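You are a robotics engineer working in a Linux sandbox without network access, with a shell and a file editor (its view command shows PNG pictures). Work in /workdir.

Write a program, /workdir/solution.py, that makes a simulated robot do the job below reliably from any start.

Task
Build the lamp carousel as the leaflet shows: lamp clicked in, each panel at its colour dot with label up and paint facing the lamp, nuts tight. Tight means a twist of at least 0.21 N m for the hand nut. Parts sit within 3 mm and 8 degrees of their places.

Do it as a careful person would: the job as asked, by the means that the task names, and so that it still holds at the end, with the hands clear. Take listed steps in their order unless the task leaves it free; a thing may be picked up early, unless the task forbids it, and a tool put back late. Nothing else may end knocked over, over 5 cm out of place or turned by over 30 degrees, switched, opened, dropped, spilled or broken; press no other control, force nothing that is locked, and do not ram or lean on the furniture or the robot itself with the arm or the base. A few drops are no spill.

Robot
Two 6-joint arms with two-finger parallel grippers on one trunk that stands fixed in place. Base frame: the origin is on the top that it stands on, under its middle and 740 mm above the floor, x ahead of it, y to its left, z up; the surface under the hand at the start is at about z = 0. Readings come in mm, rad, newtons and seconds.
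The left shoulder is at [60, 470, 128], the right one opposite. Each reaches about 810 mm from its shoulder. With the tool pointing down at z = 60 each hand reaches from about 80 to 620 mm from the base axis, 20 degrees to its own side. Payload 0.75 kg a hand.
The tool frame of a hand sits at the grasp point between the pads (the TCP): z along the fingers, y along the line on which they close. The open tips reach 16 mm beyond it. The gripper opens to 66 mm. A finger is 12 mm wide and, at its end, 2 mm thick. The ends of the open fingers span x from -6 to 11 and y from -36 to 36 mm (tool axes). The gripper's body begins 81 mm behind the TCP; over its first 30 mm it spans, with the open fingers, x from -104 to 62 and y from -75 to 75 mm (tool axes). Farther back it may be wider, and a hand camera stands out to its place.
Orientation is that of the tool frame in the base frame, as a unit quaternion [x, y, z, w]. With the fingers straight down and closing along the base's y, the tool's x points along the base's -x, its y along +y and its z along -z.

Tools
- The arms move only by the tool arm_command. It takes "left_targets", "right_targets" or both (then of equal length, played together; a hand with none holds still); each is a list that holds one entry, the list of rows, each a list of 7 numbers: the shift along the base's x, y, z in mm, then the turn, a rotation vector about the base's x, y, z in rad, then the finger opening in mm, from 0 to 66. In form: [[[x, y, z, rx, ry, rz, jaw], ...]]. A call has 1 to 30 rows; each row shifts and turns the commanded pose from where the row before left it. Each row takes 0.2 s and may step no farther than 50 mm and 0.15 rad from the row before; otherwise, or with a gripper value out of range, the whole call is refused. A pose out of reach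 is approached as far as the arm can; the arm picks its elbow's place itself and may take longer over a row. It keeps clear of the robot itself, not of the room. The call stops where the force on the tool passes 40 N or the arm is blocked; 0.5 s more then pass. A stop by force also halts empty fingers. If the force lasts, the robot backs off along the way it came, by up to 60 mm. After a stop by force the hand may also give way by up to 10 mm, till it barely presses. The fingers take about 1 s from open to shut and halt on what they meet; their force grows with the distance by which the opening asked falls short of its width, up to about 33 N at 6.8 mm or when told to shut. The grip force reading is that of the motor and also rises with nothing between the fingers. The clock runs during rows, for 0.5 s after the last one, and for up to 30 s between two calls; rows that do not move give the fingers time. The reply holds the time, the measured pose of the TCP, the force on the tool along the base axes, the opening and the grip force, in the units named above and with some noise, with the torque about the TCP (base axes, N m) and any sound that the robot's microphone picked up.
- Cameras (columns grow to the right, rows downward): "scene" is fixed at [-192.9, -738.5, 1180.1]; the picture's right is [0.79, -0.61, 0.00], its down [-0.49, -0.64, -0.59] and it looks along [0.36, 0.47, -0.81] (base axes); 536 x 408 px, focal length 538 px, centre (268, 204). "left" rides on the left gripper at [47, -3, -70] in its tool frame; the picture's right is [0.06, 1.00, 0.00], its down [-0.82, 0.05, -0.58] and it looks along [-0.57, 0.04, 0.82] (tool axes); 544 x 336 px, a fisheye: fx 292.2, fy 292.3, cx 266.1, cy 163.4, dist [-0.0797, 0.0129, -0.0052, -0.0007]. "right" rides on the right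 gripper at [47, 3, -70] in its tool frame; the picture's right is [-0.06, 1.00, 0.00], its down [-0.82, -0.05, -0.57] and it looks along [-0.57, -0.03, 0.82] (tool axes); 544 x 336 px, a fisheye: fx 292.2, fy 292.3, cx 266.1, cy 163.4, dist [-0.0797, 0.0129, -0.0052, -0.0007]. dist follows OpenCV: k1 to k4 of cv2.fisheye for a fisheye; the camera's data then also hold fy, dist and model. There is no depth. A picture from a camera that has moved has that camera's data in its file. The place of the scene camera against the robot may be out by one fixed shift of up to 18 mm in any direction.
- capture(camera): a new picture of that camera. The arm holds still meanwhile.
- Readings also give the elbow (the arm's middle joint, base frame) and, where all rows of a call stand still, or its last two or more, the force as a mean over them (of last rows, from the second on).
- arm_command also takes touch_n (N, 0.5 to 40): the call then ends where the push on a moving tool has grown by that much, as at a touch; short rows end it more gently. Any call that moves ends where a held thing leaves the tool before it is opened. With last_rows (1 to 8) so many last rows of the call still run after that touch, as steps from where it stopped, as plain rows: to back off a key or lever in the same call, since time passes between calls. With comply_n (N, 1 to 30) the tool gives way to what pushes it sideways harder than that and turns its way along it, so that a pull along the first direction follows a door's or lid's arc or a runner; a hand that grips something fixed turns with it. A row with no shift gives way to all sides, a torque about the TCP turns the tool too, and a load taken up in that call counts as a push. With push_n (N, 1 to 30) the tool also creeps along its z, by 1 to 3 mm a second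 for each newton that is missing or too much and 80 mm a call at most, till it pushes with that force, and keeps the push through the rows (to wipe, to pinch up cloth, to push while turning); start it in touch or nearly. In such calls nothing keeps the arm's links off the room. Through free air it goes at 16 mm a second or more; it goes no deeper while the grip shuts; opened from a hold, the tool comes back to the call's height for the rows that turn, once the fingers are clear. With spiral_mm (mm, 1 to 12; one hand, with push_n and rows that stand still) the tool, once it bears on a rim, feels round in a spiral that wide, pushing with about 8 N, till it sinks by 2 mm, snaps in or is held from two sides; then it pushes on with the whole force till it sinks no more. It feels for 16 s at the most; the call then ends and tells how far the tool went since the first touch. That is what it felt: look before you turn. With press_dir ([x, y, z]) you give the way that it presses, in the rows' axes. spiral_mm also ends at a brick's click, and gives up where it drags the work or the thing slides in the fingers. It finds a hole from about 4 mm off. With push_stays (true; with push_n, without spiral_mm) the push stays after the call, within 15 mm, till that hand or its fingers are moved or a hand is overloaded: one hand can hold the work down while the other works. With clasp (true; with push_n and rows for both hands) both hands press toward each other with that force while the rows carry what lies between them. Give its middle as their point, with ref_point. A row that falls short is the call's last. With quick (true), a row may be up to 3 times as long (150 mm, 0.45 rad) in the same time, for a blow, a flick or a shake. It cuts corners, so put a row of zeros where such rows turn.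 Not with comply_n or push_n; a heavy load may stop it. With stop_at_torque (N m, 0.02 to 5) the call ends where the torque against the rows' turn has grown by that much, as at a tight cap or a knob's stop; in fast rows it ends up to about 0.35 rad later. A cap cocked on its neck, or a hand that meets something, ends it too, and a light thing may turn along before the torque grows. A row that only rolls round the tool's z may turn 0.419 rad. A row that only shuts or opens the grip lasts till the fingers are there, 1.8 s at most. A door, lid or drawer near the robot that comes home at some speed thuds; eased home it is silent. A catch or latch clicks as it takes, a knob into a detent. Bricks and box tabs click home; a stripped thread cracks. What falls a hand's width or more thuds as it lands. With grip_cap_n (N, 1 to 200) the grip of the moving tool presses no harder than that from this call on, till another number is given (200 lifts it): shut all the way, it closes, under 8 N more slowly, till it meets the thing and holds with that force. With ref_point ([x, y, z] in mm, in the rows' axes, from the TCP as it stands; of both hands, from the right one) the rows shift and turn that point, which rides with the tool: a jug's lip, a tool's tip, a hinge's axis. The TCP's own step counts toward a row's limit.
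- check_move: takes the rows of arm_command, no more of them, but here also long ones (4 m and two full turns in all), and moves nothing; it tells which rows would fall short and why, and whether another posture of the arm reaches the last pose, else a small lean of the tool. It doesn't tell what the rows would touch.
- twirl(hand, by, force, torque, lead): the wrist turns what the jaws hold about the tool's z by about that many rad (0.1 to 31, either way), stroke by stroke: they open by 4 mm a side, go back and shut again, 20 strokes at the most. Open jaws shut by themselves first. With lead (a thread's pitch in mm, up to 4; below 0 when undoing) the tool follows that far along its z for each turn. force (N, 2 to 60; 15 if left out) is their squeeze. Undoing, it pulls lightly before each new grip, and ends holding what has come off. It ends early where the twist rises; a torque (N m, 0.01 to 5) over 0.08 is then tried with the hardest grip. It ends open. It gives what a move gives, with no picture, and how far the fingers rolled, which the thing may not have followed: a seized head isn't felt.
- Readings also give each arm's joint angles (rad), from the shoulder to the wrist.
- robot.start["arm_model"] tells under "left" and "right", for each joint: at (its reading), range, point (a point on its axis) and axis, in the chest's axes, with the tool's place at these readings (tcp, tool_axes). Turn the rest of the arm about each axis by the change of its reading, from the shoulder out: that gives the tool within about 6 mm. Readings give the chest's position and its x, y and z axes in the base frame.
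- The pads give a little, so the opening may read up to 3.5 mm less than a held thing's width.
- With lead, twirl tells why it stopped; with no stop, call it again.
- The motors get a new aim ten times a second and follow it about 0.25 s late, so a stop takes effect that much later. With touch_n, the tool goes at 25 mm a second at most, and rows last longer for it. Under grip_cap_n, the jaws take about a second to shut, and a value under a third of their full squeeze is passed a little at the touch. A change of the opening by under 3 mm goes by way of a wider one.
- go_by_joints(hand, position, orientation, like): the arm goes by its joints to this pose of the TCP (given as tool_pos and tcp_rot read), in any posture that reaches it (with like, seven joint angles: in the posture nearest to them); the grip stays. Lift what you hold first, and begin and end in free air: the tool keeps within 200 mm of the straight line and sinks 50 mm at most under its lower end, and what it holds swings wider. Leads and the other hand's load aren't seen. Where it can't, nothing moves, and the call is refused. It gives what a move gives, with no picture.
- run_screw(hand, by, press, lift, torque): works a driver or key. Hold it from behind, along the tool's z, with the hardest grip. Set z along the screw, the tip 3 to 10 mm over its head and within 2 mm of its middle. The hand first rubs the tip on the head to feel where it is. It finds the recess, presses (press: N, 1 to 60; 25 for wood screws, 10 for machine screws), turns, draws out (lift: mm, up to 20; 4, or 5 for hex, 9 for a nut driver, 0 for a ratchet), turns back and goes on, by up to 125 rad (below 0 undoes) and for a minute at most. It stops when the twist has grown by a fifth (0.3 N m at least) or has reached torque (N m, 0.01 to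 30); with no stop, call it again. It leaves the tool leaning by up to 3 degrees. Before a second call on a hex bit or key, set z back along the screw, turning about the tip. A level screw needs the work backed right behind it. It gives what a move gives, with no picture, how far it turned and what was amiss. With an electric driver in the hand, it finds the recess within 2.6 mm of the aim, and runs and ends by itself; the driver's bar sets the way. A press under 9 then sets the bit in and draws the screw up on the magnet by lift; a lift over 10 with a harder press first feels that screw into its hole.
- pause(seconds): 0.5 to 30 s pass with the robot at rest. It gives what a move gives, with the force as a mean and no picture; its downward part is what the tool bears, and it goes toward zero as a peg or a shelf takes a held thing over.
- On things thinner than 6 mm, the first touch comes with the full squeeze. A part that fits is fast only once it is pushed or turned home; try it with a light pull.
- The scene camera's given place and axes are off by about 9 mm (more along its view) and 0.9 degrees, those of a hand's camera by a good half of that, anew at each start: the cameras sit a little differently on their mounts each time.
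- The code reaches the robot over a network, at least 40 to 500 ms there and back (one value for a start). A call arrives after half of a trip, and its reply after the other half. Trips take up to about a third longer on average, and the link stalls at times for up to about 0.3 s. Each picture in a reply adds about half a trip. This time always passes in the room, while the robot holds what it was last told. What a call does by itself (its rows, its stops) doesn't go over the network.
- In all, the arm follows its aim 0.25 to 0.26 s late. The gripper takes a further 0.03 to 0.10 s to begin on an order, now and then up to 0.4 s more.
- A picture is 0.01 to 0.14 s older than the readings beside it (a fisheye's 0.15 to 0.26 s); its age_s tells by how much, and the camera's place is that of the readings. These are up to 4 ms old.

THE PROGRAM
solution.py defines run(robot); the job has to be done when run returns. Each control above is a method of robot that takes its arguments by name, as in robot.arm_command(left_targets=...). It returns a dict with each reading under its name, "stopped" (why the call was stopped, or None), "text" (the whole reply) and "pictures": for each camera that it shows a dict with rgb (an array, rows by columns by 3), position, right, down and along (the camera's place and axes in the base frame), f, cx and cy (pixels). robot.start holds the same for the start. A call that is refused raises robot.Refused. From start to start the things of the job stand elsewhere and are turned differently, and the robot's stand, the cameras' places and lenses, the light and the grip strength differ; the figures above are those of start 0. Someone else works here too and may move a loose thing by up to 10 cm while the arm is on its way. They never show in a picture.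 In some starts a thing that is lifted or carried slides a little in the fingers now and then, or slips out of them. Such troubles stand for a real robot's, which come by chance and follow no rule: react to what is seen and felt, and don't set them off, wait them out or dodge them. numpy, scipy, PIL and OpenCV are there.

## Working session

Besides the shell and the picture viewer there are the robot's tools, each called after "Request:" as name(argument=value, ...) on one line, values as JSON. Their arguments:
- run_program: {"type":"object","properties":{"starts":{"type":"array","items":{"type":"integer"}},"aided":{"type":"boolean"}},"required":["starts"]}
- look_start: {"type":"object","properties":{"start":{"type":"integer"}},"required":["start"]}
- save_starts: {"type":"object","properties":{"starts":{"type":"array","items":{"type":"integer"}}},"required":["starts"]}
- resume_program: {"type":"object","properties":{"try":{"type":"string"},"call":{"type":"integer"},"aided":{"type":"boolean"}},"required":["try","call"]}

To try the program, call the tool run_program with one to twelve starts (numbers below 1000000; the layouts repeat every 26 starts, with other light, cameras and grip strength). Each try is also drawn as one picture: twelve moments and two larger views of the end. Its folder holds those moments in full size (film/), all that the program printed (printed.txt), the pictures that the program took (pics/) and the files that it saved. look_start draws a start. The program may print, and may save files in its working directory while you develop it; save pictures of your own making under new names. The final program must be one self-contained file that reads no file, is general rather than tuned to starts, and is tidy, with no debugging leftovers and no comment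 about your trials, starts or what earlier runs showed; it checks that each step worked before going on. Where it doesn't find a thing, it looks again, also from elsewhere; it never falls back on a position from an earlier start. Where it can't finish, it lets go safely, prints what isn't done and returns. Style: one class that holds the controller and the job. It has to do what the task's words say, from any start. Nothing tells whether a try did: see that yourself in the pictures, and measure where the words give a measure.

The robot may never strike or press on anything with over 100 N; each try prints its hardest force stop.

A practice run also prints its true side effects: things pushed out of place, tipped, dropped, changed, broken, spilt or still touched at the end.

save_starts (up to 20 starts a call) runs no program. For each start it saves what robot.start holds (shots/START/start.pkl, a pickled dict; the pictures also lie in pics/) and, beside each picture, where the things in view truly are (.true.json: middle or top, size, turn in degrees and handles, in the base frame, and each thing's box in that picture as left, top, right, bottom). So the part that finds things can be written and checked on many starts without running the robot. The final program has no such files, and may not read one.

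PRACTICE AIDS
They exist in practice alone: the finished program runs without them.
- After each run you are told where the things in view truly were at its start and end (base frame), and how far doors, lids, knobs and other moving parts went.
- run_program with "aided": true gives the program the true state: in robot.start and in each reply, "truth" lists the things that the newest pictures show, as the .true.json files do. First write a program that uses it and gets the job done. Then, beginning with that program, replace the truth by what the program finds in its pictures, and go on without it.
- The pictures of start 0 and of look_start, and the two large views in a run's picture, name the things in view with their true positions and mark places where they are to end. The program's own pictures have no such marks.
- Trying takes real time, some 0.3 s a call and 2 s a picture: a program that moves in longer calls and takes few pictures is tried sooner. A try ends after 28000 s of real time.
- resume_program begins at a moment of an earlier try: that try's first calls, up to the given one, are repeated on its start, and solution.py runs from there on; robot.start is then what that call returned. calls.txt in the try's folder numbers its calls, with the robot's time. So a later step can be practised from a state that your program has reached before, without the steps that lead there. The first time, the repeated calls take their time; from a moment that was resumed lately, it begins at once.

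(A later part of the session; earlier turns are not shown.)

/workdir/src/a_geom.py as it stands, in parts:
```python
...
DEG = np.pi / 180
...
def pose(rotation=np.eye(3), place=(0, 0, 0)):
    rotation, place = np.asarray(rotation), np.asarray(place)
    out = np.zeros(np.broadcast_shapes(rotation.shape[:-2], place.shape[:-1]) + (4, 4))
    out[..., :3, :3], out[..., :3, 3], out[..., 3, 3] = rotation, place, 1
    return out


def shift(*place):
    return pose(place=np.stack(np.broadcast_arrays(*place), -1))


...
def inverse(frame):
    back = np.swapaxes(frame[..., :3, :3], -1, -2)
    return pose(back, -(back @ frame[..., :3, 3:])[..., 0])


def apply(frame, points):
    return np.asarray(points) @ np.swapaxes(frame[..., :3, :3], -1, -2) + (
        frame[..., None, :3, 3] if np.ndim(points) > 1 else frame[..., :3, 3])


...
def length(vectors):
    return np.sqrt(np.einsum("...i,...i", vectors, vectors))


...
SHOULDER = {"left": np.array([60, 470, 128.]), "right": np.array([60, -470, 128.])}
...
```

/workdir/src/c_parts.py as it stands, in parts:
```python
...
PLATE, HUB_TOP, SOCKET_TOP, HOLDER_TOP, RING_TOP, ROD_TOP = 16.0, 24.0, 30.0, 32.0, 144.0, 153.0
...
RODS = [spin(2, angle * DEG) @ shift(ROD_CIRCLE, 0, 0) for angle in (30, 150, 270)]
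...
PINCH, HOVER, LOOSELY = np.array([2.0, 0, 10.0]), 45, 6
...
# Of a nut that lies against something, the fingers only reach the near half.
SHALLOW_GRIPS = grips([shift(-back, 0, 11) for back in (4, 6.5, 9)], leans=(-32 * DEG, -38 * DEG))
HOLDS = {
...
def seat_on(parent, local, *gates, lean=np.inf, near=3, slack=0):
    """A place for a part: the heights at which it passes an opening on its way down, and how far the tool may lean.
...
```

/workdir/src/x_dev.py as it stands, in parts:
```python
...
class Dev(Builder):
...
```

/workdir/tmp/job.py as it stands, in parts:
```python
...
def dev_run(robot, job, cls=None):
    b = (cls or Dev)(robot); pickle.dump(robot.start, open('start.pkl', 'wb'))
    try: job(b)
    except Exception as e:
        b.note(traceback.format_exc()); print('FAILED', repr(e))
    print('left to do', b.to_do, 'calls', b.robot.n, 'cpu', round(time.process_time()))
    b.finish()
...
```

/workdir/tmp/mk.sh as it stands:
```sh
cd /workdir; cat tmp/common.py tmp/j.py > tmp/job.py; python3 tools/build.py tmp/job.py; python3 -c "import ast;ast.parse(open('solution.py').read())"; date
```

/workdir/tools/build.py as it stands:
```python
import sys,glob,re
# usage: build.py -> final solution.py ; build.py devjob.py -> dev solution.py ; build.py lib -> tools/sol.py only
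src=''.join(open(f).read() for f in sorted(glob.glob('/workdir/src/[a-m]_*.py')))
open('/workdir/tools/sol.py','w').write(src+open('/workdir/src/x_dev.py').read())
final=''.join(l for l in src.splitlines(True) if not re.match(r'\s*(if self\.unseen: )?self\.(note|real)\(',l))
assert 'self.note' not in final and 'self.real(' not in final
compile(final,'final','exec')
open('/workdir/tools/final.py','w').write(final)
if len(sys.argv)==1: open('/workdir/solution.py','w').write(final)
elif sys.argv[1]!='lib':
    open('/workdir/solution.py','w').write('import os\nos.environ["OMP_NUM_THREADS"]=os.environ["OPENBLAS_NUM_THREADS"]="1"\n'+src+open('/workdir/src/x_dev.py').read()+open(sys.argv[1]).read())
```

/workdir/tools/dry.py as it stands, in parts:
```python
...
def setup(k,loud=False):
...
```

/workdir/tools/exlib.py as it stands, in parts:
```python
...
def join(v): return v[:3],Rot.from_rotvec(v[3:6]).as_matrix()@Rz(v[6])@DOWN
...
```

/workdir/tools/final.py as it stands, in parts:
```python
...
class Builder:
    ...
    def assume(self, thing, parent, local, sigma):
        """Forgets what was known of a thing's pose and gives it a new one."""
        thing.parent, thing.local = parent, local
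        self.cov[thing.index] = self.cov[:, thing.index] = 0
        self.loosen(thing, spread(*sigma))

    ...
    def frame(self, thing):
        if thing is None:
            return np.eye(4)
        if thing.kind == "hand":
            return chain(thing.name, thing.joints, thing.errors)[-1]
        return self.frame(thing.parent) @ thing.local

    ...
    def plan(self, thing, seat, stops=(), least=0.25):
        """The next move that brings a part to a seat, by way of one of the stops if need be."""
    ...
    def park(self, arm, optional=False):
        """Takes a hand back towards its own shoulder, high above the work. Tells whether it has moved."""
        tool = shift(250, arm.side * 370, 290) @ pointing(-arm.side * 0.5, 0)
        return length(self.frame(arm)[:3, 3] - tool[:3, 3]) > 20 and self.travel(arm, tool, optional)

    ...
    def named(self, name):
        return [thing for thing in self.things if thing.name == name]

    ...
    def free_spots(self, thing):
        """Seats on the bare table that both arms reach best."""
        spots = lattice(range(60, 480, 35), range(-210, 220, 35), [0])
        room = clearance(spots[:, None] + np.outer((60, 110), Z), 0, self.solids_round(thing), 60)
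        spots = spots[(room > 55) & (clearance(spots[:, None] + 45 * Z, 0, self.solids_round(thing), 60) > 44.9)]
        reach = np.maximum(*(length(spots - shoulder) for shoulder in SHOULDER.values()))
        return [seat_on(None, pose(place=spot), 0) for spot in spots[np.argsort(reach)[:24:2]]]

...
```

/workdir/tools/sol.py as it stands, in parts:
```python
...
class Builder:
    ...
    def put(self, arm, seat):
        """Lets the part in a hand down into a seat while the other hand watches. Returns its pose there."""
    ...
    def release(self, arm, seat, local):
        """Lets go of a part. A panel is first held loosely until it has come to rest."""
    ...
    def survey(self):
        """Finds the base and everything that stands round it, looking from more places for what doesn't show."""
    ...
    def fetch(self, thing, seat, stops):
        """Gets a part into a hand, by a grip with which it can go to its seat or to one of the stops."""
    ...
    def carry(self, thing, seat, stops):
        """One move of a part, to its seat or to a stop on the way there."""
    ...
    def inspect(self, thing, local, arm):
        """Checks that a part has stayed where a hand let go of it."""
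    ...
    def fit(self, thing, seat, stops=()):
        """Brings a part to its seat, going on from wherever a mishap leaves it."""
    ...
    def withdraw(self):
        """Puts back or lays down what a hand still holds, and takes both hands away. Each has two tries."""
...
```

```bash
cd /workdir; mkdir -p bak/src_20 && cp src/* bak/src_20/; sed -i 's/grips(\[shift(-back, 0, 11) for back in (4, 6.5, 9)\]/grips([shift(back, 0, 11) for back in (4, 6.5, 9)]/' src/c_parts.py; python3 tools/build.py lib; diff bak/final_039.py tools/final.py; sed -n 260,330p src/a_geom.py
cat > tmp/p1.py <<'E'
import sys; sys.path.insert(0,'/workdir/tools')
from dry import *
Dev.quiet=True
b,m=setup(15)
for arm in b.arms.values(): b.park(arm)
nut=b.named('nut')[0]
seat=seat_on(b.base, RODS[0] @ shift(0, 0, ROD_TOP - 3), 3, lean=7 * DEG)
print([ (t.name, b.frame(t)[:2,3].round()) for t in b.things if t.parent is None])
for r in (112,114,116,118,122,126,130,135,140,150):
  out=[]
  for a in (130,110,90,60,30,0):
    p=np.r_[SHOULDER['right'][:2]+r*np.array([np.cos(a*DEG),np.sin(a*DEG)]),0]
    b.assume(nut,None,pose(place=p),(2,2,.02,1e-4,1e-4,.1)); nut.seat=seat_on(None,pose(place=p),0)
    mv=b.plan(nut,seat,b.free_spots(nut)[:4])
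    out.append(f"{a}: {mv.merit:.4f} {mv.arm.name[0]} l{np.arccos(-mv.grip[2,2]*.99999)/DEG:.0f} o{length(apply(mv.grip,PINCH)[:2]):.1f}")
  print(r,' | '.join(out),flush=True)
E
time python3 tmp/p1.py; nproc; ls runs | tail -20; ls runs/039_start327
```

```text
727c727
<                   for solid in placed(shift(*place[:2], 0), [drum(112, 0, 22), drum(76, 0, 190)]))]
---
>                   for solid in placed(shift(*place[:2], 0), [drum(108, 0, 9), drum(76, 0, 190)]))]
759a760,761
> # Of a nut that lies against something, the fingers only reach the near half.
> SHALLOW_GRIPS = grips([shift(back, 0, 11) for back in (4, 6.5, 9)], leans=(-32 * DEG, -38 * DEG))
768c770
<     "nut": holding(26, 9, 200, grips([shift(-1, 0, 11)], leans=NUT_LEANS)),
---
>     "nut": holding(26, 9, 200, np.vstack([grips([shift(-1, 0, 11)], leans=NUT_LEANS), SHALLOW_GRIPS])),
1286a1289,1290
>         if thing.kind == "nut":
>             upright /= length(apply(hold.grips, PINCH)[:, :2]) ** 2
1424,1428c1428,1439
<         for back, within in ((22, 3), (thing.seat.slack + 1, 0.8)) if blocked else ((22, 3), (7, 2), (0, 0.8)):
<             self.settle(arm, apply(self.frame(thing) @ move.grip, PINCH - back * Z), PINCH, within, 4)
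<         if blocked:
<             rest = apply(self.frame(thing) @ move.grip, PINCH) - apply(self.frame(arm), PINCH)
<             self.slide(arm, rest, PINCH, 4, False)
---
>         steps = ((22, 3), (thing.seat.slack + 1, 0.8)) if blocked else ((22, 3), (7, 2), (0, 0.8))
>         goal = self.frame(thing) @ move.grip
>         try:
>             for back, within in steps:
>                 self.settle(arm, apply(goal, PINCH - back * Z), PINCH, within, 4)
>             if blocked:
>                 self.slide(arm, apply(goal, PINCH) - apply(self.frame(arm), PINCH), PINCH, 4, False)
>         except RuntimeError:
>             # Where the robot halts the hand a little short, the grip still does for setting a part down elsewhere.
>             near = length(apply(goal, PINCH) - apply(self.frame(arm), PINCH)) < 6
>             if self.reply["stopped"] or not (near and move.seat and move.seat.parent is None):
>                 raise
1440c1451,1452
<         self.settle(move.arm, apply(self.frame(move.arm), PINCH) + rise * Z, PINCH, 2, 2)
---
>         back = -0.4 * (thing.kind == "nut") * self.frame(move.arm)[:3, 2] * (1, 1, 0)
>         self.settle(move.arm, apply(self.frame(move.arm), PINCH) + rise * (Z + back), PINCH, 2, 2)
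    return frames[~np.tril(length(frames[:, None, :3, 3] - frames[:, :3, 3]) < 12, -1).any(1)][:3]


def hand_solids(opening):
    """The body of a gripper, in its tool frame."""
    wide = opening / 2 + 45
    return [box((-36, 34), (-wide, wide), (-84, -43)), box((-35, 35), (-80, 80), (-113, -79)),
            box((30, 66), (-22, 22), (-100, -60)), box((-117, -30), (-40, 40), (-157, -80)), drum(42, -245, -105)]


def finger_solids(opening):
    pad = opening / 2
    return [box((-2 - 0.37 * up, 8 + 0.25 * up), (side * pad, side * (pad + 2 + 0.44 * up)), (16 - up, 31 - up))
            for side in (-1, 1) for up in (15, 30, 45, 60)]


def finger_balls(opening):
    """Points on the outside of the two wedge-shaped fingers."""
    out = []
    for side, up in product((-1, 1), (0, 5, 10, 16, 23, 31, 40, 50)):
        xs = np.linspace(-2 - 0.37 * up, 8 + 0.25 * up, 3 + up // 14)
        ys = np.linspace(0.1 * up, 2 + 0.44 * up, 2 + up // 20)
        out += [(x, side * (opening / 2 + y), 16 - up, 0) for x, y in product(xs, ys)]
    return np.array(out)


def hand_gaps(tools, opening, solids, fingers=True):
    """The least gap between a hand at each of these poses and the solids, with no table."""
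    own, aloft = np.vstack([balls(hand_solids(opening))] + [finger_balls(opening)] * fingers), shift(0, 0, 1000)
    return clearance(apply(aloft @ tools, own[:, :3]), own[:, 3], placed(aloft, solids))
[('base', array([346., -65.])), ('panel rack', array([257., 202.])), ('lamp rack', array([ 342., -357.])), ('narrow tube', array([ 221., -449.])), ('wide tube', array([ 248., -379.])), ('lid', array([ 444., -342.])), ('ring', array([496., 228.])), ('nut', array([ 258., -234.])), ('ring stand', array([496., 228.])), ('leaflet', array([ 500., -140.])), ('nut', array([ 209., -296.])), ('nut', array([  54., -187.]))]
112 130: 0.0000 l l0 o1.0 | 110: 0.0005 r l38 o9.0 | 90: 0.0005 r l32 o9.0 | 60: 0.0011 r l38 o6.5 | 30: 0.0000 l l0 o1.0 | 0: 0.0000 l l0 o1.0
114 130: 0.0005 r l38 o9.0 | 110: 0.0008 r l38 o9.0 | 90: 0.0009 r l32 o9.0 | 60: 0.0024 r l38 o4.0 | 30: 0.0000 l l0 o1.0 | 0: 0.0000 l l0 o1.0
116 130: 0.0008 r l38 o6.5 | 110: 0.0013 r l38 o6.5 | 90: 0.0015 r l32 o6.5 | 60: 0.0040 r l38 o4.0 | 30: 0.0000 l l0 o1.0 | 0: 0.0000 l l0 o1.0
118 130: 0.0014 r l38 o6.5 | 110: 0.0031 r l38 o4.0 | 90: 0.0036 r l32 o4.0 | 60: 0.0046 r l32 o4.0 | 30: 0.0000 l l0 o1.0 | 0: 0.0000 l l0 o1.0
122 130: 0.0043 r l32 o4.0 | 110: 0.0046 r l32 o4.0 | 90: 0.0046 r l32 o4.0 | 60: 0.0046 r l32 o4.0 | 30: 0.0000 l l0 o1.0 | 0: 0.0000 l l0 o1.0
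126 130: 0.0046 r l32 o4.0 | 110: 0.0046 r l32 o4.0 | 90: 0.0791 r l24 o1.0 | 60: 0.0925 r l24 o1.0 | 30: 0.0000 l l0 o1.0 | 0: 0.0000 l l0 o1.0
130 130: 0.0866 r l24 o1.0 | 110: 0.0925 r l24 o1.0 | 90: 0.0925 r l24 o1.0 | 60: 0.0925 r l24 o1.0 | 30: 0.0000 l l0 o1.0 | 0: 0.0000 l l0 o1.0
135 130: 0.0925 r l24 o1.0 | 110: 0.1047 r l12 o1.0 | 90: 0.1196 r l12 o1.0 | 60: 0.1196 r l12 o1.0 | 30: 0.0000 l l0 o1.0 | 0: 0.0000 l l0 o1.0
140 130: 0.1224 r l12 o1.0 | 110: 0.1227 r l12 o1.0 | 90: 0.1228 r l12 o1.0 | 60: 0.1228 r l12 o1.0 | 30: 0.0000 l l0 o1.0 | 0: 0.0000 l l0 o1.0
150 130: 0.2516 r l0 o1.0 | 110: 0.3748 r l0 o1.0 | 90: 0.4485 r l0 o1.0 | 60: 0.4485 r l0 o1.0 | 30: 0.0006 r l38 o9.0 | 0: 0.0008 r l32 o9.0
2
035_start285
035_start286
035_start287
035_start288
036_start285
037_start285
038_start285
039_start289
039_start294
039_start300
039_start302
039_start303
039_start304
039_start305
039_start308
039_start311
039_start312
039_start314
039_start327
040_start327
real	0m31.412s
user	0m29.048s
sys	0m2.034s
```

```bash
cd /workdir; cat src/x_dev.py; cat tmp/common.py; cat tmp/j.py; cat tmp/j_plain.py
```

```text
# ================= dev harness
import pickle, time, os, traceback, copy
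cv2.setNumThreads(1)
np.set_printoptions(precision=2, suppress=True, linewidth=220)


def tilt(frame):
    return np.arccos(np.clip(frame[2, 2], -1, 1))


class Tap:
    def __init__(s, robot):
        s.r = robot; s.start = robot.start; s.Refused = getattr(robot, 'Refused', KeyError); s.n = 0; s.log = []; s.truth = {}; s.events = []; s.t = 0; s.fr = []

    def __getattr__(s, name):
        if name.startswith('_'): raise AttributeError(name)
        def call(**k):
            r = getattr(s.r, name)(**k); s.n += 1; s.t = r.get('time_s', s.t)
            if r.get('heard') or r.get('stopped'): s.events.append((s.n, r.get('heard'), r.get('stopped')))
            s.log.append((s.n, name, k, {a: b for a, b in r.items() if a != 'pictures'}))
            if 'truth' in r and name == 'capture': s.truth = r['truth']
            return r
        return call


def overlay(shot, marks, sc=2):
    im = cv2.resize(shot.lens['rgb'][:, :, ::-1], None, fx=sc, fy=sc, interpolation=cv2.INTER_CUBIC).copy()
    for name, uv, fits in marks:
        for p, f in zip(uv, fits):
            cv2.circle(im, tuple(np.round(((p + 0.5) * sc - 0.5) * 16).astype(int)), 14, (0, 255, 0) if f > .5 else (255, 0, 255), -1, cv2.LINE_AA, 4)
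    return cv2.rotate(im, cv2.ROTATE_180)


class Dev(Builder):
    quiet = False; files = True

    def __init__(s, robot):
        s.out = open('dev.txt', 'a') if s.files else None; s.shot = None
        Builder.__init__(s, robot if isinstance(robot, Tap) else Tap(robot))

    def note(s, *a):
        while getattr(s.robot, 'events', None): s.note('EVENT', s.robot.events.pop(0))
        t = f'[{s.robot.n} {s.robot.t:.0f}s cpu{time.process_time():.0f}] ' + ' '.join(str(x) for x in a)
        if s.out: s.out.write(t + '\n'); s.out.flush()
        elif not s.quiet: print(t)

    def state(s):
        return {k: v for k, v in s.__dict__.items() if k not in ('robot', 'out', 'shot')}

    def flush_shot(s):
        if s.shot is not None and s.files:
            os.makedirs('ov', exist_ok=True); cv2.imwrite(f'ov/{s.shot.n:04d}.jpg', overlay(s.shot, s.shot.marks), [1, 88])
        s.shot = None

    def prepare(s, arm, picture):
        s.flush_shot()
        if s.files:
            os.makedirs('st', exist_ok=True); pickle.dump((s.state(), arm.name, picture), open(f'st/{s.robot.n:04d}.pkl', 'wb'))
        shot = Builder.prepare(s, arm, picture); s.mark(shot); return shot

    def mark(s, shot):
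        if not hasattr(shot, 'marks'): shot.marks = []; shot.n = s.robot.n; s.shot = shot

    def match(s, shot, thing, *a, **k):
        s.mark(shot); fr = s.relative(thing, shot.arm.camera); sg = np.sqrt(np.diag(s.doubt(thing, shot.arm.camera)))
        f = Builder.match(s, shot, thing, *a, **k)
        if f is not None:
            shot.marks.append((thing.name, project(shot.lens, apply(fr @ from_twist(f.twist), f.edges[:, :3])), f.fits))
            if thing.kind != 'hand' or f.share < 0.8:
                s.note(f'  {shot.arm.name[0]} sees {thing.name} n{len(f.edges)} sh{f.share:.2f} sur{f.surprise:.1f}', f.twist[:3].round(1), (f.twist[3:] / DEG).round(1), 'sg', sg[:3].round(1), (sg[3:] / DEG).round(1))
        else: s.note(f'  {shot.arm.name[0]} no view of {thing.name}')
        return f

    def travel(s, arm, tool, *a, **k):
        r = Builder.travel(s, arm, tool, *a, **k)
        e = to_twist(inverse(tool) @ s.frame(arm))
        s.note('travel', arm.name[0], tool[:3, 3].round(), 'q', arm.joints, 'miss', e[:3].round(1), (e[3:] / DEG).round(1), '' if r else 'NO WAY'); return r

    def slide(s, arm, way, point=(0, 0, 0), *a, **k):
        p = apply(s.frame(arm), point); Builder.slide(s, arm, way, point, *a, **k)
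        s.note('slide', arm.name[0], way.round(1), 'miss', (apply(s.frame(arm), point) - p - way).round(1))

    def learn_lag(s, arm, joints, aims, turned, free):
        s.robot.fr.append((s.robot.n, arm.name, joints, aims, arm.joints, free, arm.in_step, arm.held.kind if arm.held else None, arm.lag.copy()))
        Builder.learn_lag(arm, joints, aims, turned, free)

    def set_jaw(s, arm, *a, **k):
        Builder.set_jaw(s, arm, *a, **k); s.note('jaw', arm.name[0], arm.jaw, '->', arm.opening, s.reply[arm.name + '_gripper_force'])

    def save(s, tag):
        pickle.dump((s.state(), s.robot.n), open(f'ck_{tag}.pkl', 'wb')); s.note('CHECKPOINT', tag)

    @classmethod
    def resume(c, robot, path):
        s = c.__new__(c); s.out = open('dev.txt', 'a'); s.shot = None; s.robot = Tap(robot)
        st, s.robot.n = pickle.load(open('/workdir/runs/' + path, 'rb')); s.__dict__.update(st); return s

    def real(s, thing):
        names = {'lamp': 'xenon lamp', 'narrow tube': 'narrow filter tube', 'wide tube': 'wide filter tube', 'lid': 'filter lid', 'spacer': 'spacer tube', 'ring': 'top ring', 'nut': 'hand nut', 'base': 'carousel base'}
        name = names.get(thing.kind) or thing.name.replace('panel', 'exposure panel')
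        tr = s.robot.truth; tr = tr['things'] if isinstance(tr, dict) and tr else tr
        s.note('TRUE', thing.name, [(t['centre'], t['yaw'], t['tilt']) for t in tr if t['name'] == name], 'est', s.frame(thing)[:3, 3].round(1))

    def finish(s):
        s.flush_shot(); pickle.dump(s.robot.log, open('log.pkl', 'wb')); pickle.dump(s.robot.fr, open('fr.pkl', 'wb'))

    def from_truth(s, truth):
        tr = {}
        for t in (truth['things'] if isinstance(truth, dict) else truth): tr.setdefault(t['name'], []).append(t)
        at = lambda t, a=0, z=0: shift(t['centre'][0], t['centre'][1], z) @ spin(2, (t['yaw'] + a) * DEG)
        flat = lambda d, a: (d, d, 0.02, 1e-4, 1e-4, a * DEG)
        s.base = s.add('base', at(tr['carousel base'][0], 90), flat(2, 1))
        P = np.array([tr[c + ' exposure panel'][0]['centre'] for c in ('yellow', 'blue', 'purple', 'orange') if c + ' exposure panel' in tr])
        t = tr['red exposure panel'][0]; s.panel_rack = s.add('panel rack', at(t, 90) @ shift(-38, 0, 0), flat(3, 1))
        s.panels = {c: s.add('panel', sl, (0.7, 0.8, 0.1, 0.01, 0.03, 0.015), s.panel_rack, c + ' panel') for c, sl in zip(('yellow', 'green', 'blue', 'purple', 'red', 'orange'), RACK_SLOTS)}
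        s.lamp_rack = s.add('lamp rack', at(tr['xenon lamp'][0], 90) @ shift(0, -78, 0), flat(2, 1))
        s.lamp = s.add('lamp', RACK_PEGS[0], (0.5, 0.5, 0.1, 0.015, 0.015, 1e-4), s.lamp_rack)
        s.spacers = [s.add('spacer', p, (0.5, 0.5, 0.1, 0.01, 0.01, 1e-4), s.lamp_rack) for p in RACK_PEGS[1:]]
        s.narrow = s.add('narrow tube', at(tr['narrow filter tube'][0]), flat(2, 0.01))
        s.wide = s.add('wide tube', at(tr['wide filter tube'][0]), flat(2, 0.01))
        s.lid = s.add('lid', at(tr['filter lid'][0]), flat(2, 0.01))
        s.ring = s.add('ring', at(tr['top ring'][0], 90, 14), flat(2, 1))
        s.nuts = [s.add('nut', at(t), flat(2, 0.01)) for t in tr.get('hand nut', [])]
        s.walls = ROOM_WALLS
        for t in s.things: t.seat = seat_on(t.parent, t.local, {'lamp': 14, 'spacer': 30, 'panel': 16}.get(t.kind, 0))

def layout_of(robot):
    import json, glob
    tr = robot.start['truth']; tr = tr['things'] if isinstance(tr, dict) else tr
    B = [t for t in tr if t['name'] == 'carousel base'][0]['centre'][:2]; R = [t for t in tr if t['name'] == 'top ring'][0]['centre'][:2]
    return int(np.argmin(length(np.array(LAYOUTS) - (B + R))))


def dev_run(robot, job, cls=None):
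    b = (cls or Dev)(robot); pickle.dump(robot.start, open('start.pkl', 'wb'))
    try: job(b)
    except Exception as e:
        b.note(traceback.format_exc()); print('FAILED', repr(e))
    print('left to do', b.to_do, 'calls', b.robot.n, 'cpu', round(time.process_time()))
    b.finish()
LAYOUTS = [[191.0, -5.0, 323.0, 326.0], [290.0, -11.0, 465.0, 264.0], [249.0, -23.0, 416.0, 347.0], [270.0, -21.0, 427.0, 294.0], [284.0, -12.0, 486.0, 298.0], [267.0, -5.0, 436.0, 313.0], [237.0, 39.0, 415.0, 366.0], [210.0, -27.0, 404.0, 282.0], [261.0, -25.0, 485.0, 308.0], [254.0, -12.0, 448.0, 298.0], [285.0, 0.0, 435.0, 285.0], [215.0, 34.0, 418.0, 351.0], [285.0, 0.0, 505.0, 280.0], [284.0, 42.0, 425.0, 336.0], [287.0, -61.0, 439.0, 222.0], [346.0, -65.0, 496.0, 228.0], [322.0, -15.0, 469.0, 299.0], [304.0, -8.0, 478.0, 291.0], [281.0, -7.0, 477.0, 280.0], [268.0, -12.0, 438.0, 272.0], [322.0, -19.0, 494.0, 295.0], [285.0, 0.0, 451.0, 279.0], [263.0, -20.0, 467.0, 277.0], [249.0, -20.0, 447.0, 316.0], [285.0, -100.0, 470.0, 220.0], [308.0, 32.0, 428.0, 341.0]]
class U(pickle.Unpickler):
    def find_class(s, m, n):
        return globals()[n] if n in globals() and not m.startswith(('numpy', 'scipy')) else super().find_class(m, n)
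def job(b):
    old = Builder.__new__(Builder); import glob
    old.__dict__.update(U(open([f for f in sorted(glob.glob('/workdir/runs/033_start275/st/*.pkl')) if int(f[-8:-4]) <= 853][-1], 'rb')).load()[0])
    keep = {k: getattr(b, k) for k in ('robot', 'out', 'shot')}; b.__dict__.update(old.__dict__); b.__dict__.update(keep); b.nudged = False
    b.read(b.robot.start)
    for arm in b.arms.values():
        arm.errors[:] = 0; b.cov[arm.index] = 0; b.cov[:, arm.index] = 0; b.cov[arm.index, arm.index] = np.diag(ARM_SIGMA ** 2)
        pic = b.robot.capture(camera=arm.name); arm.mount = inverse(b.tool_reading(pic if arm.name + '_tool_pos' in pic else b.robot.start, arm.name)) @ b.camera_reading(pic['pictures'][arm.name])
        b.assume(arm.camera, arm, arm.mount, MOUNT_SIGMA)
    b.lose_commands()
    b.assume(b.base, None, shift(347, -64, 0) @ spin(2, 264 * DEG), (3, 3, .02, 1e-4, 1e-4, .02))
    nuts = sorted(b.named('nut'), key=lambda n: length(b.frame(n)[:2, 3] - (60, -470))); nut = nuts[0]
    seat = seat_on(b.base, min(RODS, key=lambda r: length((b.base.local @ r)[:2, 3] - (255, -53))) @ shift(0, 0, ROD_TOP - 3), 3, lean=7 * DEG)
    for n in nuts[1:]:
        if length((n.local - seat.local)[:2, 3]) < 10: n.local = shift(*b.move.seat.local[:2, 3], n.local[2, 3])
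    for t in b.things:
        if t.parent is None and t.kind in EDGES: b.loosen(t, SHIFTED)
    b.regroup(nut); b.note('NUT', b.frame(nut)[:3, 3])
    b.fit(nut, seat); b.withdraw()
def run(robot):
    st = dict(robot.start); st['pictures'] = {k: robot.capture(camera=k)['pictures'][k] for k in SHOULDER}
    t = Tap(robot); t.start = st
    b = Dev(t)
    try: job(b)
    except Exception: print(traceback.format_exc())
    b.finish()
def run(robot):
    dev_run(robot, lambda b: b.work())
```

```bash
cd /workdir; cat src/g_fallen.py | sed -n 150,400p; cat tools/lint.py
```

```text
        self.note("FALLEN", thing.name, apply(thing.local, MIDDLE[thing.kind] * Z).round(1), "z axis", thing.local[:3, 2], "x axis", thing.local[:3, 0], "low", round(height, 1), "gate", thing.seat.gates)
        self.real(thing)

    def gaps_under(self, thing, frames):
        """How far a part at these poses would be from the table and the other things."""
        points = surface_points(SOLIDS[thing.kind], self.rng, 300)[0]
        return clearance(apply(frames, points), 0.6, self.solids_round(thing))

    def turn_over(self, thing, flip):
        slopes, thing.local = adjoint(inverse(flip)), thing.local @ flip
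        self.cov[thing.index] = slopes @ self.cov[thing.index]
        self.cov[:, thing.index] = self.cov[:, thing.index] @ slopes.T

    def tell_face(self, shots, panel):
        """Turns a panel so that its paint is where the pictures show it. Tells whether they do."""
        flips, scores = flips_about(MIDDLE["panel"]), []
        for frame in self.frame(panel) @ np.vstack([flips, flips @ spin(2, np.pi)]):
            facing_it = [shot for shot in shots
                         if unit(apply(inverse(frame), self.camera_of(shot)[:3, 3]) - 60 * Z)[0] < -0.25]
            tints = self.tints_at(facing_it, apply(frame, lattice([-1.5], (-16, -8, 8, 16), (9, 35, 85, 111))), -0.5)
            rows = paint_likeness(tints.T, panel.name).reshape(4, 4).mean(0)
            scores.append(min(rows[0], rows[1:3].max()) - rows[3])
        self.note("face", panel.name, np.array(scores))
        self.turn_over(panel, flips[np.argmax(scores) % 2] @ spin(2, np.argmax(scores) // 2 * np.pi))
        return max(scores) > 0.4

    def tell_ends(self, shots, thing, margin=0.0):
        """Turns a part end for end if its outline, or how it rests, fits better so by the margin.

        Tells whether that could be seen.
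        """
        if thing.kind == "panel" and not self.tell_face(shots, thing):
            return False
        flips = flips_about(PAINT_TOP / 2 if thing.kind == "panel" else MIDDLE[thing.kind])
        frames, scores = self.frame(thing) @ flips, np.array([margin, 0])
        for k in range(2):
            matches = [found for shot in self.review(shots)
                       if (found := self.match(shot, thing, tumbled(thing.kind, 1, 0.01)))]
            scores[k] += sum((found.fits - 0.5).sum() for found in matches) / 100
            if thing.kind == "panel":
                label = apply(frames[k], lattice([-1.5], range(-20, 21, 5), (104, 110, 116)))
                tints = self.tints_at(shots, label, -0.5)
                scores[k] += np.mean((likeness(tints.T, "pale") - 0.5 * likeness(tints.T, "mat")) * (tints[:, 0] != 0))
            self.turn_over(thing, flips[1])
        self.note("ends by edges", scores, "gaps", self.gaps_under(thing, frames))
        if thing.kind in SQUAT:
            scores -= 0.04 * abs(self.gaps_under(thing, frames))
        self.turn_over(thing, flips[np.argmax(frames[:, 2, 2] if thing.kind in EITHER_WAY_UP else scores)])
        return True

    # ------------------------------------------------------------ setting a fallen part right

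    def rescue(self, thing, seat):
        """The best grip of any kind on a part as it lies, leaving the top free for a hand that reaches the seat."""
        moves, solids = [], self.solids_round(thing)
        for arm, hold in product(self.arms.values(), any_holds(thing.kind)):
            tools = self.frame(thing) @ hold.grips
            lever = apply(hold.grips, PINCH)[:, 2] - MIDDLE[thing.kind]
            merit = self.merit(arm, tools @ shift(0, 0, -thing.seat.slack), thing.seat.gates[0],
                               min(hold.opening, hold.width + 12), solids)
            merit *= tools[:, 2, 2] ** 2 * np.exp(-(lever / 60) ** 2) * np.where(lever > 10, 0.4, 1)
            merit *= 1 if self.seat_merit(self.other(arm), thing, seat).max() > 0 else 0.4
            moves.append(Record(merit=merit.max(), arm=arm, hold=hold, grip=hold.grips[merit.argmax()], seat=None))
        return max(moves, key=lambda move: move.merit)

    def check_paint(self, arm):
        """Holds up a panel that had fallen, and has the other hand look where its paint and its label are."""
        thing = arm.held
        for back in (X, X, -X, -X):
            self.hold_up(arm, 300, back, (0.3, arm.side, -0.3))
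            self.check_load(arm, self.snap(arm))
            middle, face = apply(self.frame(thing), 60 * Z), self.frame(thing)[:3, :3] @ -back
            shot = self.look_at(middle, 220, 330, lambda eye: unit(eye - middle) @ face + self.rng.uniform(0, 0.1))
            self.see(shot, thing, 0.5, tumbled("panel", 4, 0.05))
            if self.tell_ends([shot], thing, 0.5):
                self.move.grip, self.move.seat = inverse(thing.local), None
                return
        raise RuntimeError(f"the paint of the {thing.name} doesn't show")

    def hand_over(self, giver, seats):
        """Has the other hand take a part by a grip that serves one of the seats, or else by one that frees its top."""
        thing, taker, usual = giver.held, self.other(giver), HOLDS[giver.held.kind]
        held_high = apply(inverse(thing.local), PINCH)[2] > MIDDLE[thing.kind]
        if held_high and thing.kind in EITHER_WAY_UP and thing.kind != "ring":
            self.turn_over(thing, flips_about(MIDDLE[thing.kind])[1])
        worth = np.max([self.seat_merit(taker, thing, seat).max(0) * (0.4 if k else 1)
                        for k, seat in enumerate(seats)], 0)
        offers = [(usual, turn @ grip, value) for turn in usual.turns
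                  for grip, value in zip(usual.grips, worth) if value > 0]
        offers += [(hold, grip, 1e-3 if hold.width == usual.width else 3e-4) for hold in any_holds(thing.kind)
                   for grip in hold.grips if apply(grip, PINCH)[2] < MIDDLE[thing.kind] + 5]
        holds, options, worth = (np.array(column) for column in zip(*offers))
        in_the_way = hand_solids(giver.opening) + finger_solids(giver.opening)
        gaps = hand_gaps(thing.local @ options, usual.opening, in_the_way)
        worth *= np.clip((gaps - 3) / 12, 0, 1) * self.rng.uniform(0.7, 1, len(worth))
        best = np.argsort(-worth)[:min(60, np.count_nonzero(worth))]
        if not len(best):
            raise RuntimeError(f"the other hand has no room to take the {thing.name}")
        holds, options, worth = holds[best], options[best], worth[best]

        def liking(tools):
            """The taking hand's camera sees best with the table behind the part."""
            return worth * (1.1 - (tools @ taker.camera.local)[..., 2, 2]) ** 2

        low, high = (220, -70, 260, 0.3, 0, -3), (400, 70, 380, 2.6, 1.6, 3)
        x, y, z, yaw, lean, roll = self.rng.uniform(low, high, (600, 6)).T
        stands = shift(x, y, z) @ pointing(-giver.side * yaw, lean) @ spin(2, roll)
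        solids = self.solids_round(thing)
        ease = self.merit(giver, stands, 0, giver.opening, solids)
        stands, ease = stands[np.argsort(-ease)[:150]], -np.sort(-ease)[:150]
        tools = (stands @ thing.local)[:, None] @ options
        promise = ease * (self.merit(taker, tools, 0, usual.opening, []) * liking(tools)).max(1)
        self.park(taker)
        for stand in stands[np.argsort(-promise)[:4]]:
            if self.travel(giver, stand, optional=True):
                self.check_load(giver, self.snap(giver))
                tools = self.frame(thing) @ options
                merit = self.merit(taker, tools, 0, usual.opening, self.solids((thing, taker))) * liking(tools)
                self.note("HANDOVER", np.sort(promise)[-1].round(3), merit.max().round(3), "usual" if holds[merit.argmax()] is usual else "free", "giver", stand[:3, 2], "taker", tools[merit.argmax(), :3, 2])
                if merit.max() > 0:
                    move = Record(arm=taker, hold=holds[merit.argmax()], grip=options[merit.argmax()], seat=None)
                    self.approach(thing, move)
                    self.shut_on(taker, thing, move.hold.force)
                    self.set_jaw(giver, giver.hold.opening)
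                    giver.held, self.move = None, move
                    self.grasped(taker, thing)
                    self.slide(giver, -HOVER * self.frame(giver)[:3, 2], PINCH)
                    self.check_load(taker, self.snap(taker))
                    self.park(giver)
                    return
        raise RuntimeError(f"the hands can't pass the {thing.name}")

    def lay_down(self, arm):
        """Lowers whatever a hand holds, in any grip, until it is on a free spot of the table, and lets go."""
        thing, yaws = arm.held, np.arange(8) * np.pi / 4
        depth = max(16, apply(thing.local, surface_points(SOLIDS[thing.kind], self.rng, 300)[0])[:, 2].max())
        tools = np.vstack([spot.local @ shift(0, 0, depth + 30) @ pointing(yaws, 0) for spot in self.free_spots(thing)])
        merit = self.merit(arm, tools, 0, 66, self.solids((thing, arm)))
        merit *= self.gaps_under(thing, shift(0, 0, -10) @ tools @ thing.local).clip(0)
        self.travel(arm, tools[merit.argmax()])
        self.slide(arm, -30 * Z, PINCH, 6, False)
        self.set_jaw(arm, arm.hold.opening)
        self.lose(arm)
        self.slide(arm, 35 * Z, PINCH)

    def lose(self, arm):
        """A part has left a hand. Until it is found, the best guess is that it is back where it came from."""
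        thing, arm.held = arm.held, None
        self.fell_at = apply(self.frame(thing), MIDDLE[thing.kind] * Z)
        self.assume(thing, thing.seat.parent, thing.seat.local, (1, 1, 1, 0.01, 0.01, 0.01))
import ast,re,collections
s=open('/workdir/tools/final.py').read(); t=ast.parse(s)
words=collections.Counter(re.findall(r'\w+',re.sub(r'(?s)""".*?"""|#[^\n]*','',s)))
for n in ast.walk(t):
    if isinstance(n,ast.FunctionDef):
        if words[n.name]<2 and n.name not in('run','__init__'): print('unused def',n.name)
        st={x.id for x in ast.walk(n) if isinstance(x,ast.Name) and isinstance(x.ctx,ast.Store)}|{a.arg for a in n.args.args+n.args.kwonlyargs}
        ld={x.id for x in ast.walk(n) if isinstance(x,ast.Name) and isinstance(x.ctx,ast.Load)}
        for v in st-ld-{'_'}: print('unused var',n.name,v)
ld={x.id for x in ast.walk(t) if isinstance(x,ast.Name) and isinstance(x.ctx,ast.Load)}
for n in t.body:
    if isinstance(n,ast.Assign):
        for x in ast.walk(n):
            if isinstance(x,ast.Name) and isinstance(x.ctx,ast.Store) and x.id not in ld: print('unused const',x.id)
import builtins
defs={x.id for x in ast.walk(t) if isinstance(x,ast.Name) and isinstance(x.ctx,ast.Store)}|{x.name for x in ast.walk(t) if isinstance(x,(ast.FunctionDef,ast.ClassDef,ast.ExceptHandler))}|{x.arg for x in ast.walk(t) if isinstance(x,ast.arg)}|{(x.asname or x.name) for x in ast.walk(t) if isinstance(x,ast.alias)}
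print('undefined',ld-defs-set(dir(builtins)))
L=s.splitlines(); print(len(L),'lines; >140:',sum(len(l)>140 for l in L),'>130:',sum(len(l)>130 for l in L),'>120:',sum(len(l)>120 for l in L))
```

```bash
cd /workdir; cat > tmp/j.py <<'E'
def job(b):
    b.survey()
    foot = SHOULDER['right'][:2]
    nut = min(b.named('nut'), key=lambda n: length(b.frame(n)[:2, 3] - (65, -355)))
    home = seat_on(None, pose(place=b.frame(nut)[:3, 3] * (1, 1, 0)), 0)
    for r, a in ((115, 88),):
        p = np.r_[foot + r * np.array([np.cos(a * DEG), np.sin(a * DEG)]), 0]
        seat = seat_on(None, pose(place=p), 0)
        b.carry(nut, seat, [])
        print('placed', b.frame(nut)[:3, 3].round(1), 'call', b.robot.n)
        b.park(b.right)
        spot = b.free_spots(nut)[0]
        m = b.plan(nut, spot); print('plan', round(m.merit, 4), apply(m.grip, PINCH).round(1))
        b.fit(nut, spot)
        print('fetched', b.frame(nut)[:3, 3].round(1), 'aim', spot.local[:3, 3], 'call', b.robot.n)
    b.withdraw()
def run(robot):
    dev_run(robot, job)
E
bash tmp/mk.sh
```

```text
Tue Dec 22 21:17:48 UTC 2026
```

Request:
run_program(starts=[327,16,3,285], aided=true)

```text
start 327: the program ran to its end; ended at 68 s after 35 calls; force stops 0; side effects: xen nut2 is still touched; picture: runs/041_start327/film.png
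truly, at the start (base frame, mm): carousel base middle [346.0, -65.0, 77.0], turned 172.0 degrees; red exposure panel middle [295.0, 198.0, 68.0], turned -96.0 degrees; yellow exposure panel middle [226.0, 267.0, 68.0], turned -96.0 degrees; blue exposure panel middle [213.0, 144.0, 68.0], turned -96.0 degrees; orange exposure panel middle [289.0, 136.0, 68.0], turned -96.0 degrees; green exposure panel middle [224.0, 205.0, 68.0], turned -96.0 degrees; purple exposure panel middle [301.0, 259.0, 68.0], turned -96.0 degrees; narrow filter tube middle [221.0, -449.0, 57.0], turned -77.0 degrees; wide filter tube middle [248.0, -379.0, 57.0], turned 96.0 degrees; filter lid middle [444.0, -342.0, 9.0], turned 32.0 degrees; spacer tube middle [335.0, -332.0, 67.0], turned -76.0 degrees; spacer tube middle [347.0, -382.0, 67.0], turned -76.0 degrees; spacer tube middle [359.0, -433.0, 67.0], turned -76.0 degrees; top ring middle [496.0, 228.0, 17.0], turned -95.0 degrees; xenon lamp middle [323.0, -281.0, 69.0], turned -76.0 degrees; hand nut middle [258.0, -234.0, 8.0], turned 83.0 degrees
truly, at the end (base frame, mm): carousel base middle [346.0, -65.0, 77.0], turned 172.0 degrees; red exposure panel middle [295.0, 198.0, 68.0], turned -96.0 degrees; yellow exposure panel middle [226.0, 267.0, 68.0], turned -96.0 degrees; blue exposure panel middle [213.0, 144.0, 68.0], turned -96.0 degrees; orange exposure panel middle [289.0, 136.0, 68.0], turned -96.0 degrees; green exposure panel middle [224.0, 205.0, 68.0], turned -96.0 degrees; purple exposure panel middle [301.0, 259.0, 68.0], turned -96.0 degrees; narrow filter tube middle [221.0, -449.0, 57.0], turned -77.0 degrees; wide filter tube middle [248.0, -379.0, 57.0], turned 96.0 degrees; filter lid middle [444.0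, -342.0, 9.0], turned 32.0 degrees; spacer tube middle [335.0, -332.0, 67.0], turned -76.0 degrees; spacer tube middle [347.0, -382.0, 67.0], turned -76.0 degrees; spacer tube middle [359.0, -433.0, 67.0], turned -76.0 degrees; top ring middle [496.0, 228.0, 17.0], turned -95.0 degrees; xenon lamp middle [323.0, -281.0, 69.0], turned -76.0 degrees; hand nut middle [258.0, -234.0, 8.0], turned 83.0 degrees
FAILED AttributeError("'types.SimpleNamespace' object has no attribute 'turned'")
left to do ['lamp', 'narrow tube', 'wide tube', 'lid', 'blue panel', 'yellow panel', 'red panel', 'orange panel', 'green panel', 'purple panel', 'spacer', 'spacer', 'spacer', 'ring', 'nut', 'nut', 'nut', 'last look'] calls 35 cpu 6

start 16: the program ran to its end; ended at 50 s after 22 calls; force stops 0; side effects: none; picture: runs/041_start16/film.png
truly, at the start (base frame, mm): carousel base middle [322.0, -15.0, 77.0], turned -83.0 degrees; red exposure panel middle [271.0, 290.0, 68.0], turned -91.0 degrees; yellow exposure panel middle [197.0, 354.0, 68.0], turned -91.0 degrees; blue exposure panel middle [194.0, 230.0, 68.0], turned -91.0 degrees; orange exposure panel middle [270.0, 228.0, 68.0], turned -91.0 degrees; green exposure panel middle [199.0, 292.0, 68.0], turned -91.0 degrees; purple exposure panel middle [273.0, 352.0, 68.0], turned -91.0 degrees; narrow filter tube middle [161.0, -5.0, 57.0], turned -157.0 degrees; wide filter tube middle [61.0, -286.0, 57.0], turned -83.0 degrees; filter lid middle [390.0, -418.0, 9.0], turned 85.0 degrees; spacer tube middle [370.0, -229.0, 67.0], turned -90.0 degrees; spacer tube middle [370.0, -281.0, 67.0], turned -90.0 degrees; spacer tube middle [370.0, -333.0, 67.0], turned -90.0 degrees; top ring middle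 [469.0, 299.0, 17.0], turned -110.0 degrees; xenon lamp middle [370.0, -177.0, 69.0], turned -90.0 degrees; hand nut middle [157.0, -129.0, 8.0], turned 173.0 degrees
truly, at the end (base frame, mm): carousel base middle [322.0, -15.0, 77.0], turned -83.0 degrees; red exposure panel middle [271.0, 290.0, 68.0], turned -91.0 degrees; yellow exposure panel middle [197.0, 354.0, 68.0], turned -91.0 degrees; blue exposure panel middle [194.0, 230.0, 68.0], turned -91.0 degrees; orange exposure panel middle [270.0, 228.0, 68.0], turned -91.0 degrees; green exposure panel middle [199.0, 292.0, 68.0], turned -91.0 degrees; purple exposure panel middle [273.0, 352.0, 68.0], turned -91.0 degrees; narrow filter tube middle [161.0, -5.0, 57.0], turned -157.0 degrees; wide filter tube middle [61.0, -286.0, 57.0], turned -83.0 degrees; filter lid middle [390.0, -418.0, 9.0], turned 85.0 degrees; spacer tube middle [370.0, -229.0, 67.0], turned -90.0 degrees; spacer tube middle [370.0, -281.0, 67.0], turned -90.0 degrees; spacer tube middle [370.0, -333.0, 67.0], turned -90.0 degrees; top ring middle [469.0, 299.0, 17.0], turned -110.0 degrees; xenon lamp middle [370.0, -177.0, 69.0], turned -90.0 degrees; hand nut middle [157.0, -129.0, 8.0], turned 173.0 degrees
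FAILED RuntimeError('no grip brings the nut to its place')
left to do ['lamp', 'narrow tube', 'wide tube', 'lid', 'blue panel', 'yellow panel', 'red panel', 'orange panel', 'green panel', 'purple panel', 'spacer', 'spacer', 'spacer', 'ring', 'nut', 'nut', 'nut', 'last look'] calls 22 cpu 6

start 3: the program ran to its end; ended at 78 s after 40 calls; force stops 0; side effects: xen nut2 is still touched; picture: runs/041_start3/film.png
truly, at the start (base frame, mm): carousel base middle [270.0, -21.0, 77.0], turned -91.0 degrees; red exposure panel middle [227.0, 266.0, 68.0], turned -100.0 degrees; yellow exposure panel middle [163.0, 340.0, 68.0], turned -100.0 degrees; orange exposure panel middle [216.0, 205.0, 68.0], turned -100.0 degrees; green exposure panel middle [156.0, 279.0, 68.0], turned -100.0 degrees; purple exposure panel middle [237.0, 327.0, 68.0], turned -100.0 degrees; narrow filter tube middle [423.0, -118.0, 57.0], turned -43.0 degrees; wide filter tube middle [306.0, -277.0, 57.0], turned 88.0 degrees; filter lid middle [225.0, -426.0, 9.0], turned -52.0 degrees; spacer tube middle [388.0, -235.0, 67.0], turned -92.0 degrees; spacer tube middle [387.0, -287.0, 67.0], turned -92.0 degrees; spacer tube middle [385.0, -339.0, 67.0], turned -92.0 degrees; top ring middle [427.0, 294.0, 17.0], turned -94.0 degrees; xenon lamp middle [390.0, -183.0, 69.0], turned -92.0 degrees; hand nut middle [103.0, -131.0, 8.0], turned 21.0 degrees; hand nut middle [66.0, -242.0, 8.0], turned 174.0 degrees
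truly, at the end (base frame, mm): carousel base middle [270.0, -21.0, 77.0], turned -91.0 degrees; red exposure panel middle [227.0, 266.0, 68.0], turned -100.0 degrees; yellow exposure panel middle [163.0, 340.0, 68.0], turned -100.0 degrees; blue exposure panel middle [141.0, 218.0, 68.0], turned -100.0 degrees; orange exposure panel middle [216.0, 205.0, 68.0], turned -100.0 degrees; green exposure panel middle [156.0, 279.0, 68.0], turned -100.0 degrees; purple exposure panel middle [237.0, 327.0, 68.0], turned -100.0 degrees; narrow filter tube middle [423.0, -118.0, 57.0], turned -43.0 degrees; wide filter tube middle [306.0, -277.0, 57.0], turned 88.0 degrees; filter lid middle [225.0, -426.0, 9.0], turned -52.0 degrees; spacer tube middle [388.0, -235.0, 67.0], turned -92.0 degrees; spacer tube middle [387.0, -287.0, 67.0], turned -92.0 degrees; spacer tube middle [385.0, -339.0, 67.0], turned -92.0 degrees; top ring middle [427.0, 294.0, 17.0], turned -94.0 degrees; xenon lamp middle [390.0, -183.0, 69.0], turned -92.0 degrees; hand nut middle [103.0, -131.0, 8.0], turned 21.0 degrees
FAILED AttributeError("'types.SimpleNamespace' object has no attribute 'turned'")
left to do ['lamp', 'narrow tube', 'wide tube', 'lid', 'blue panel', 'yellow panel', 'red panel', 'orange panel', 'green panel', 'purple panel', 'spacer', 'spacer', 'spacer', 'ring', 'nut', 'nut', 'nut', 'last look'] calls 40 cpu 6

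start 285: the program ran to its end; ended at 119 s after 46 calls; force stops 0; side effects: xen nut2 is still touched; picture: runs/041_start285/film.png
truly, at the start (base frame, mm): carousel base middle [308.0, 32.0, 77.0], turned 90.0 degrees; red exposure panel middle [229.0, 298.0, 68.0], turned -73.0 degrees; yellow exposure panel middle [138.0, 336.0, 68.0], turned -73.0 degrees; blue exposure panel middle [174.0, 217.0, 68.0], turned -73.0 degrees; orange exposure panel middle [247.0, 239.0, 68.0], turned -73.0 degrees; green exposure panel middle [160.0, 278.0, 68.0], turned -73.0 degrees; purple exposure panel middle [211.0, 358.0, 68.0], turned -73.0 degrees; narrow filter tube middle [83.0, 60.0, 57.0], turned 116.0 degrees; wide filter tube middle [171.0, -191.0, 57.0], turned -90.0 degrees; filter lid middle [384.0, -132.0, 9.0], turned -130.0 degrees; spacer tube middle [268.0, -186.0, 67.0], turned -84.0 degrees; spacer tube middle [274.0, -238.0, 67.0], turned -84.0 degrees; spacer tube middle [280.0, -290.0, 67.0], turned -84.0 degrees; top ring middle [428.0, 341.0, 17.0], turned -95.0 degrees; xenon lamp middle [263.0, -134.0, 69.0], turned -84.0 degrees; hand nut middle [163.0, -43.0, 8.0], turned 157.0 degrees
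truly, at the end (base frame, mm): carousel base middle [308.0, 32.0, 77.0], turned 90.0 degrees; red exposure panel middle [229.0, 298.0, 68.0], turned -73.0 degrees; yellow exposure panel middle [138.0, 336.0, 68.0], turned -73.0 degrees; blue exposure panel middle [174.0, 217.0, 68.0], turned -73.0 degrees; orange exposure panel middle [247.0, 239.0, 68.0], turned -73.0 degrees; green exposure panel middle [160.0, 278.0, 68.0], turned -73.0 degrees; purple exposure panel middle [211.0, 358.0, 68.0], turned -73.0 degrees; narrow filter tube middle [83.0, 60.0, 57.0], turned 116.0 degrees; wide filter tube middle [171.0, -191.0, 57.0], turned -90.0 degrees; filter lid middle [384.0, -132.0, 9.0], turned -130.0 degrees; spacer tube middle [268.0, -186.0, 67.0], turned -84.0 degrees; spacer tube middle [274.0, -238.0, 67.0], turned -84.0 degrees; spacer tube middle [280.0, -290.0, 67.0], turned -84.0 degrees; top ring middle [428.0, 341.0, 17.0], turned -95.0 degrees; xenon lamp middle [263.0, -134.0, 69.0], turned -84.0 degrees; hand nut middle [163.0, -43.0, 8.0], turned 157.0 degrees
FAILED AttributeError("'types.SimpleNamespace' object has no attribute 'turned'")
left to do ['lamp', 'narrow tube', 'wide tube', 'lid', 'blue panel', 'yellow panel', 'red panel', 'orange panel', 'green panel', 'purple panel', 'spacer', 'spacer', 'spacer', 'ring', 'nut', 'nut', 'nut', 'last look'] calls 46 cpu 7
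```

```bash
cd /workdir; cat > tmp/j.py <<'E'
def hop(b, nut, seat):
    b.fetch(nut, seat, []); arm = b.move.arm
    print('grip', round(b.move.merit, 4), apply(b.move.grip, PINCH).round(1), 'true', apply(inverse(nut.local), PINCH).round(1), 'w', arm.opening)
    local = b.put(arm, seat); b.release(arm, seat, local); b.inspect(nut, local, arm); b.park(arm)
    print('at', b.frame(nut)[:3, 3].round(1), 'aim', seat.local[:3, 3].round(), 'call', b.robot.n)
def job(b):
    b.survey()
    foot = SHOULDER['right'][:2]
    nut = min(b.named('nut'), key=lambda n: length(b.frame(n)[:2, 3] - (65, -355)))
    for r, a in ((115, 88), (123, 110)):
        p = np.r_[foot + r * np.array([np.cos(a * DEG), np.sin(a * DEG)]), 0]
        hop(b, nut, seat_on(None, pose(place=p), 0))
        hop(b, nut, b.free_spots(nut)[0])
    b.withdraw()
def run(robot):
    dev_run(robot, job)
E
bash tmp/mk.sh; tail -22 runs/041_start327/dev.txt | cut -c1-220
```

```text
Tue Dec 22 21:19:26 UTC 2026
[30 62s cpu6] travel r [  61. -344.   38.] q [ 1.47  0.21  2.19 -0.02  1.43  0.04] miss [-50.4 -36.8 -38.8] [-14.3   1.6  17.8] NO WAY
[31 64s cpu6] travel r [  61. -344.   27.] q [ 1.72  0.04  2.48 -0.12  1.28 -0.06] miss [-0.6  0.  -0.4] [ 0.  -0.1 -0. ] 
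[32 64s cpu6]   r sees nut n35 sh0.70 sur0.6 [-0.1 -0.   0.3] [-0.1  0.2 -0. ] sg [0.2 0.4 1.4] [0.7 0.6 0.3]
[32 64s cpu6]   r sees nut n35 sh0.72 sur2.1 [ 0.6 -0.9 -0.1] [-2.  -1.4 -0.2] sg [0.2 0.4 1.4] [0.7 0.6 0.3]
[33 65s cpu6] slide r [-0.  -0.  -1.7] miss [-0.2  1.   0.1]
[33 65s cpu6] lower 9 [-0.18  1.05  9.11  0.34  0.35  0.14] [0.4, 1.0, -0.4]
[34 66s cpu6] slide r [ 0.1 -1.  -5.1] miss [ 0.4 -0.1  0.4]
[34 66s cpu6] lower 4 [ 0.38 -0.05  4.36  0.58  0.32  0.31] [-0.2, 0.7, 2.2]
[35 68s cpu6] slide r [-0.4  0.1 -4.4] miss [0.3 0.4 0.3]
[35 68s cpu6] lower 0 [0.26 0.48 0.29 0.56 0.5  0.39] [-1.1, 1.1, 0.9]
[35 68s cpu6] Traceback (most recent call last):
  File "solution.py", line 2682, in dev_run
    try: job(b)
         ~~~^^^
  File "solution.py", line 2696, in job
    b.carry(nut, seat, [])
    ~~~~~~~^^^^^^^^^^^^^^^
  File "solution.py", line 2363, in carry
    self.assume(thing, self.base, shift(*local[:2, 3], THREAD_START - LEAD * thing.turned)
                                                                             ^^^^^^^^^^^^
AttributeError: 'types.SimpleNamespace' object has no attribute 'turned'
```

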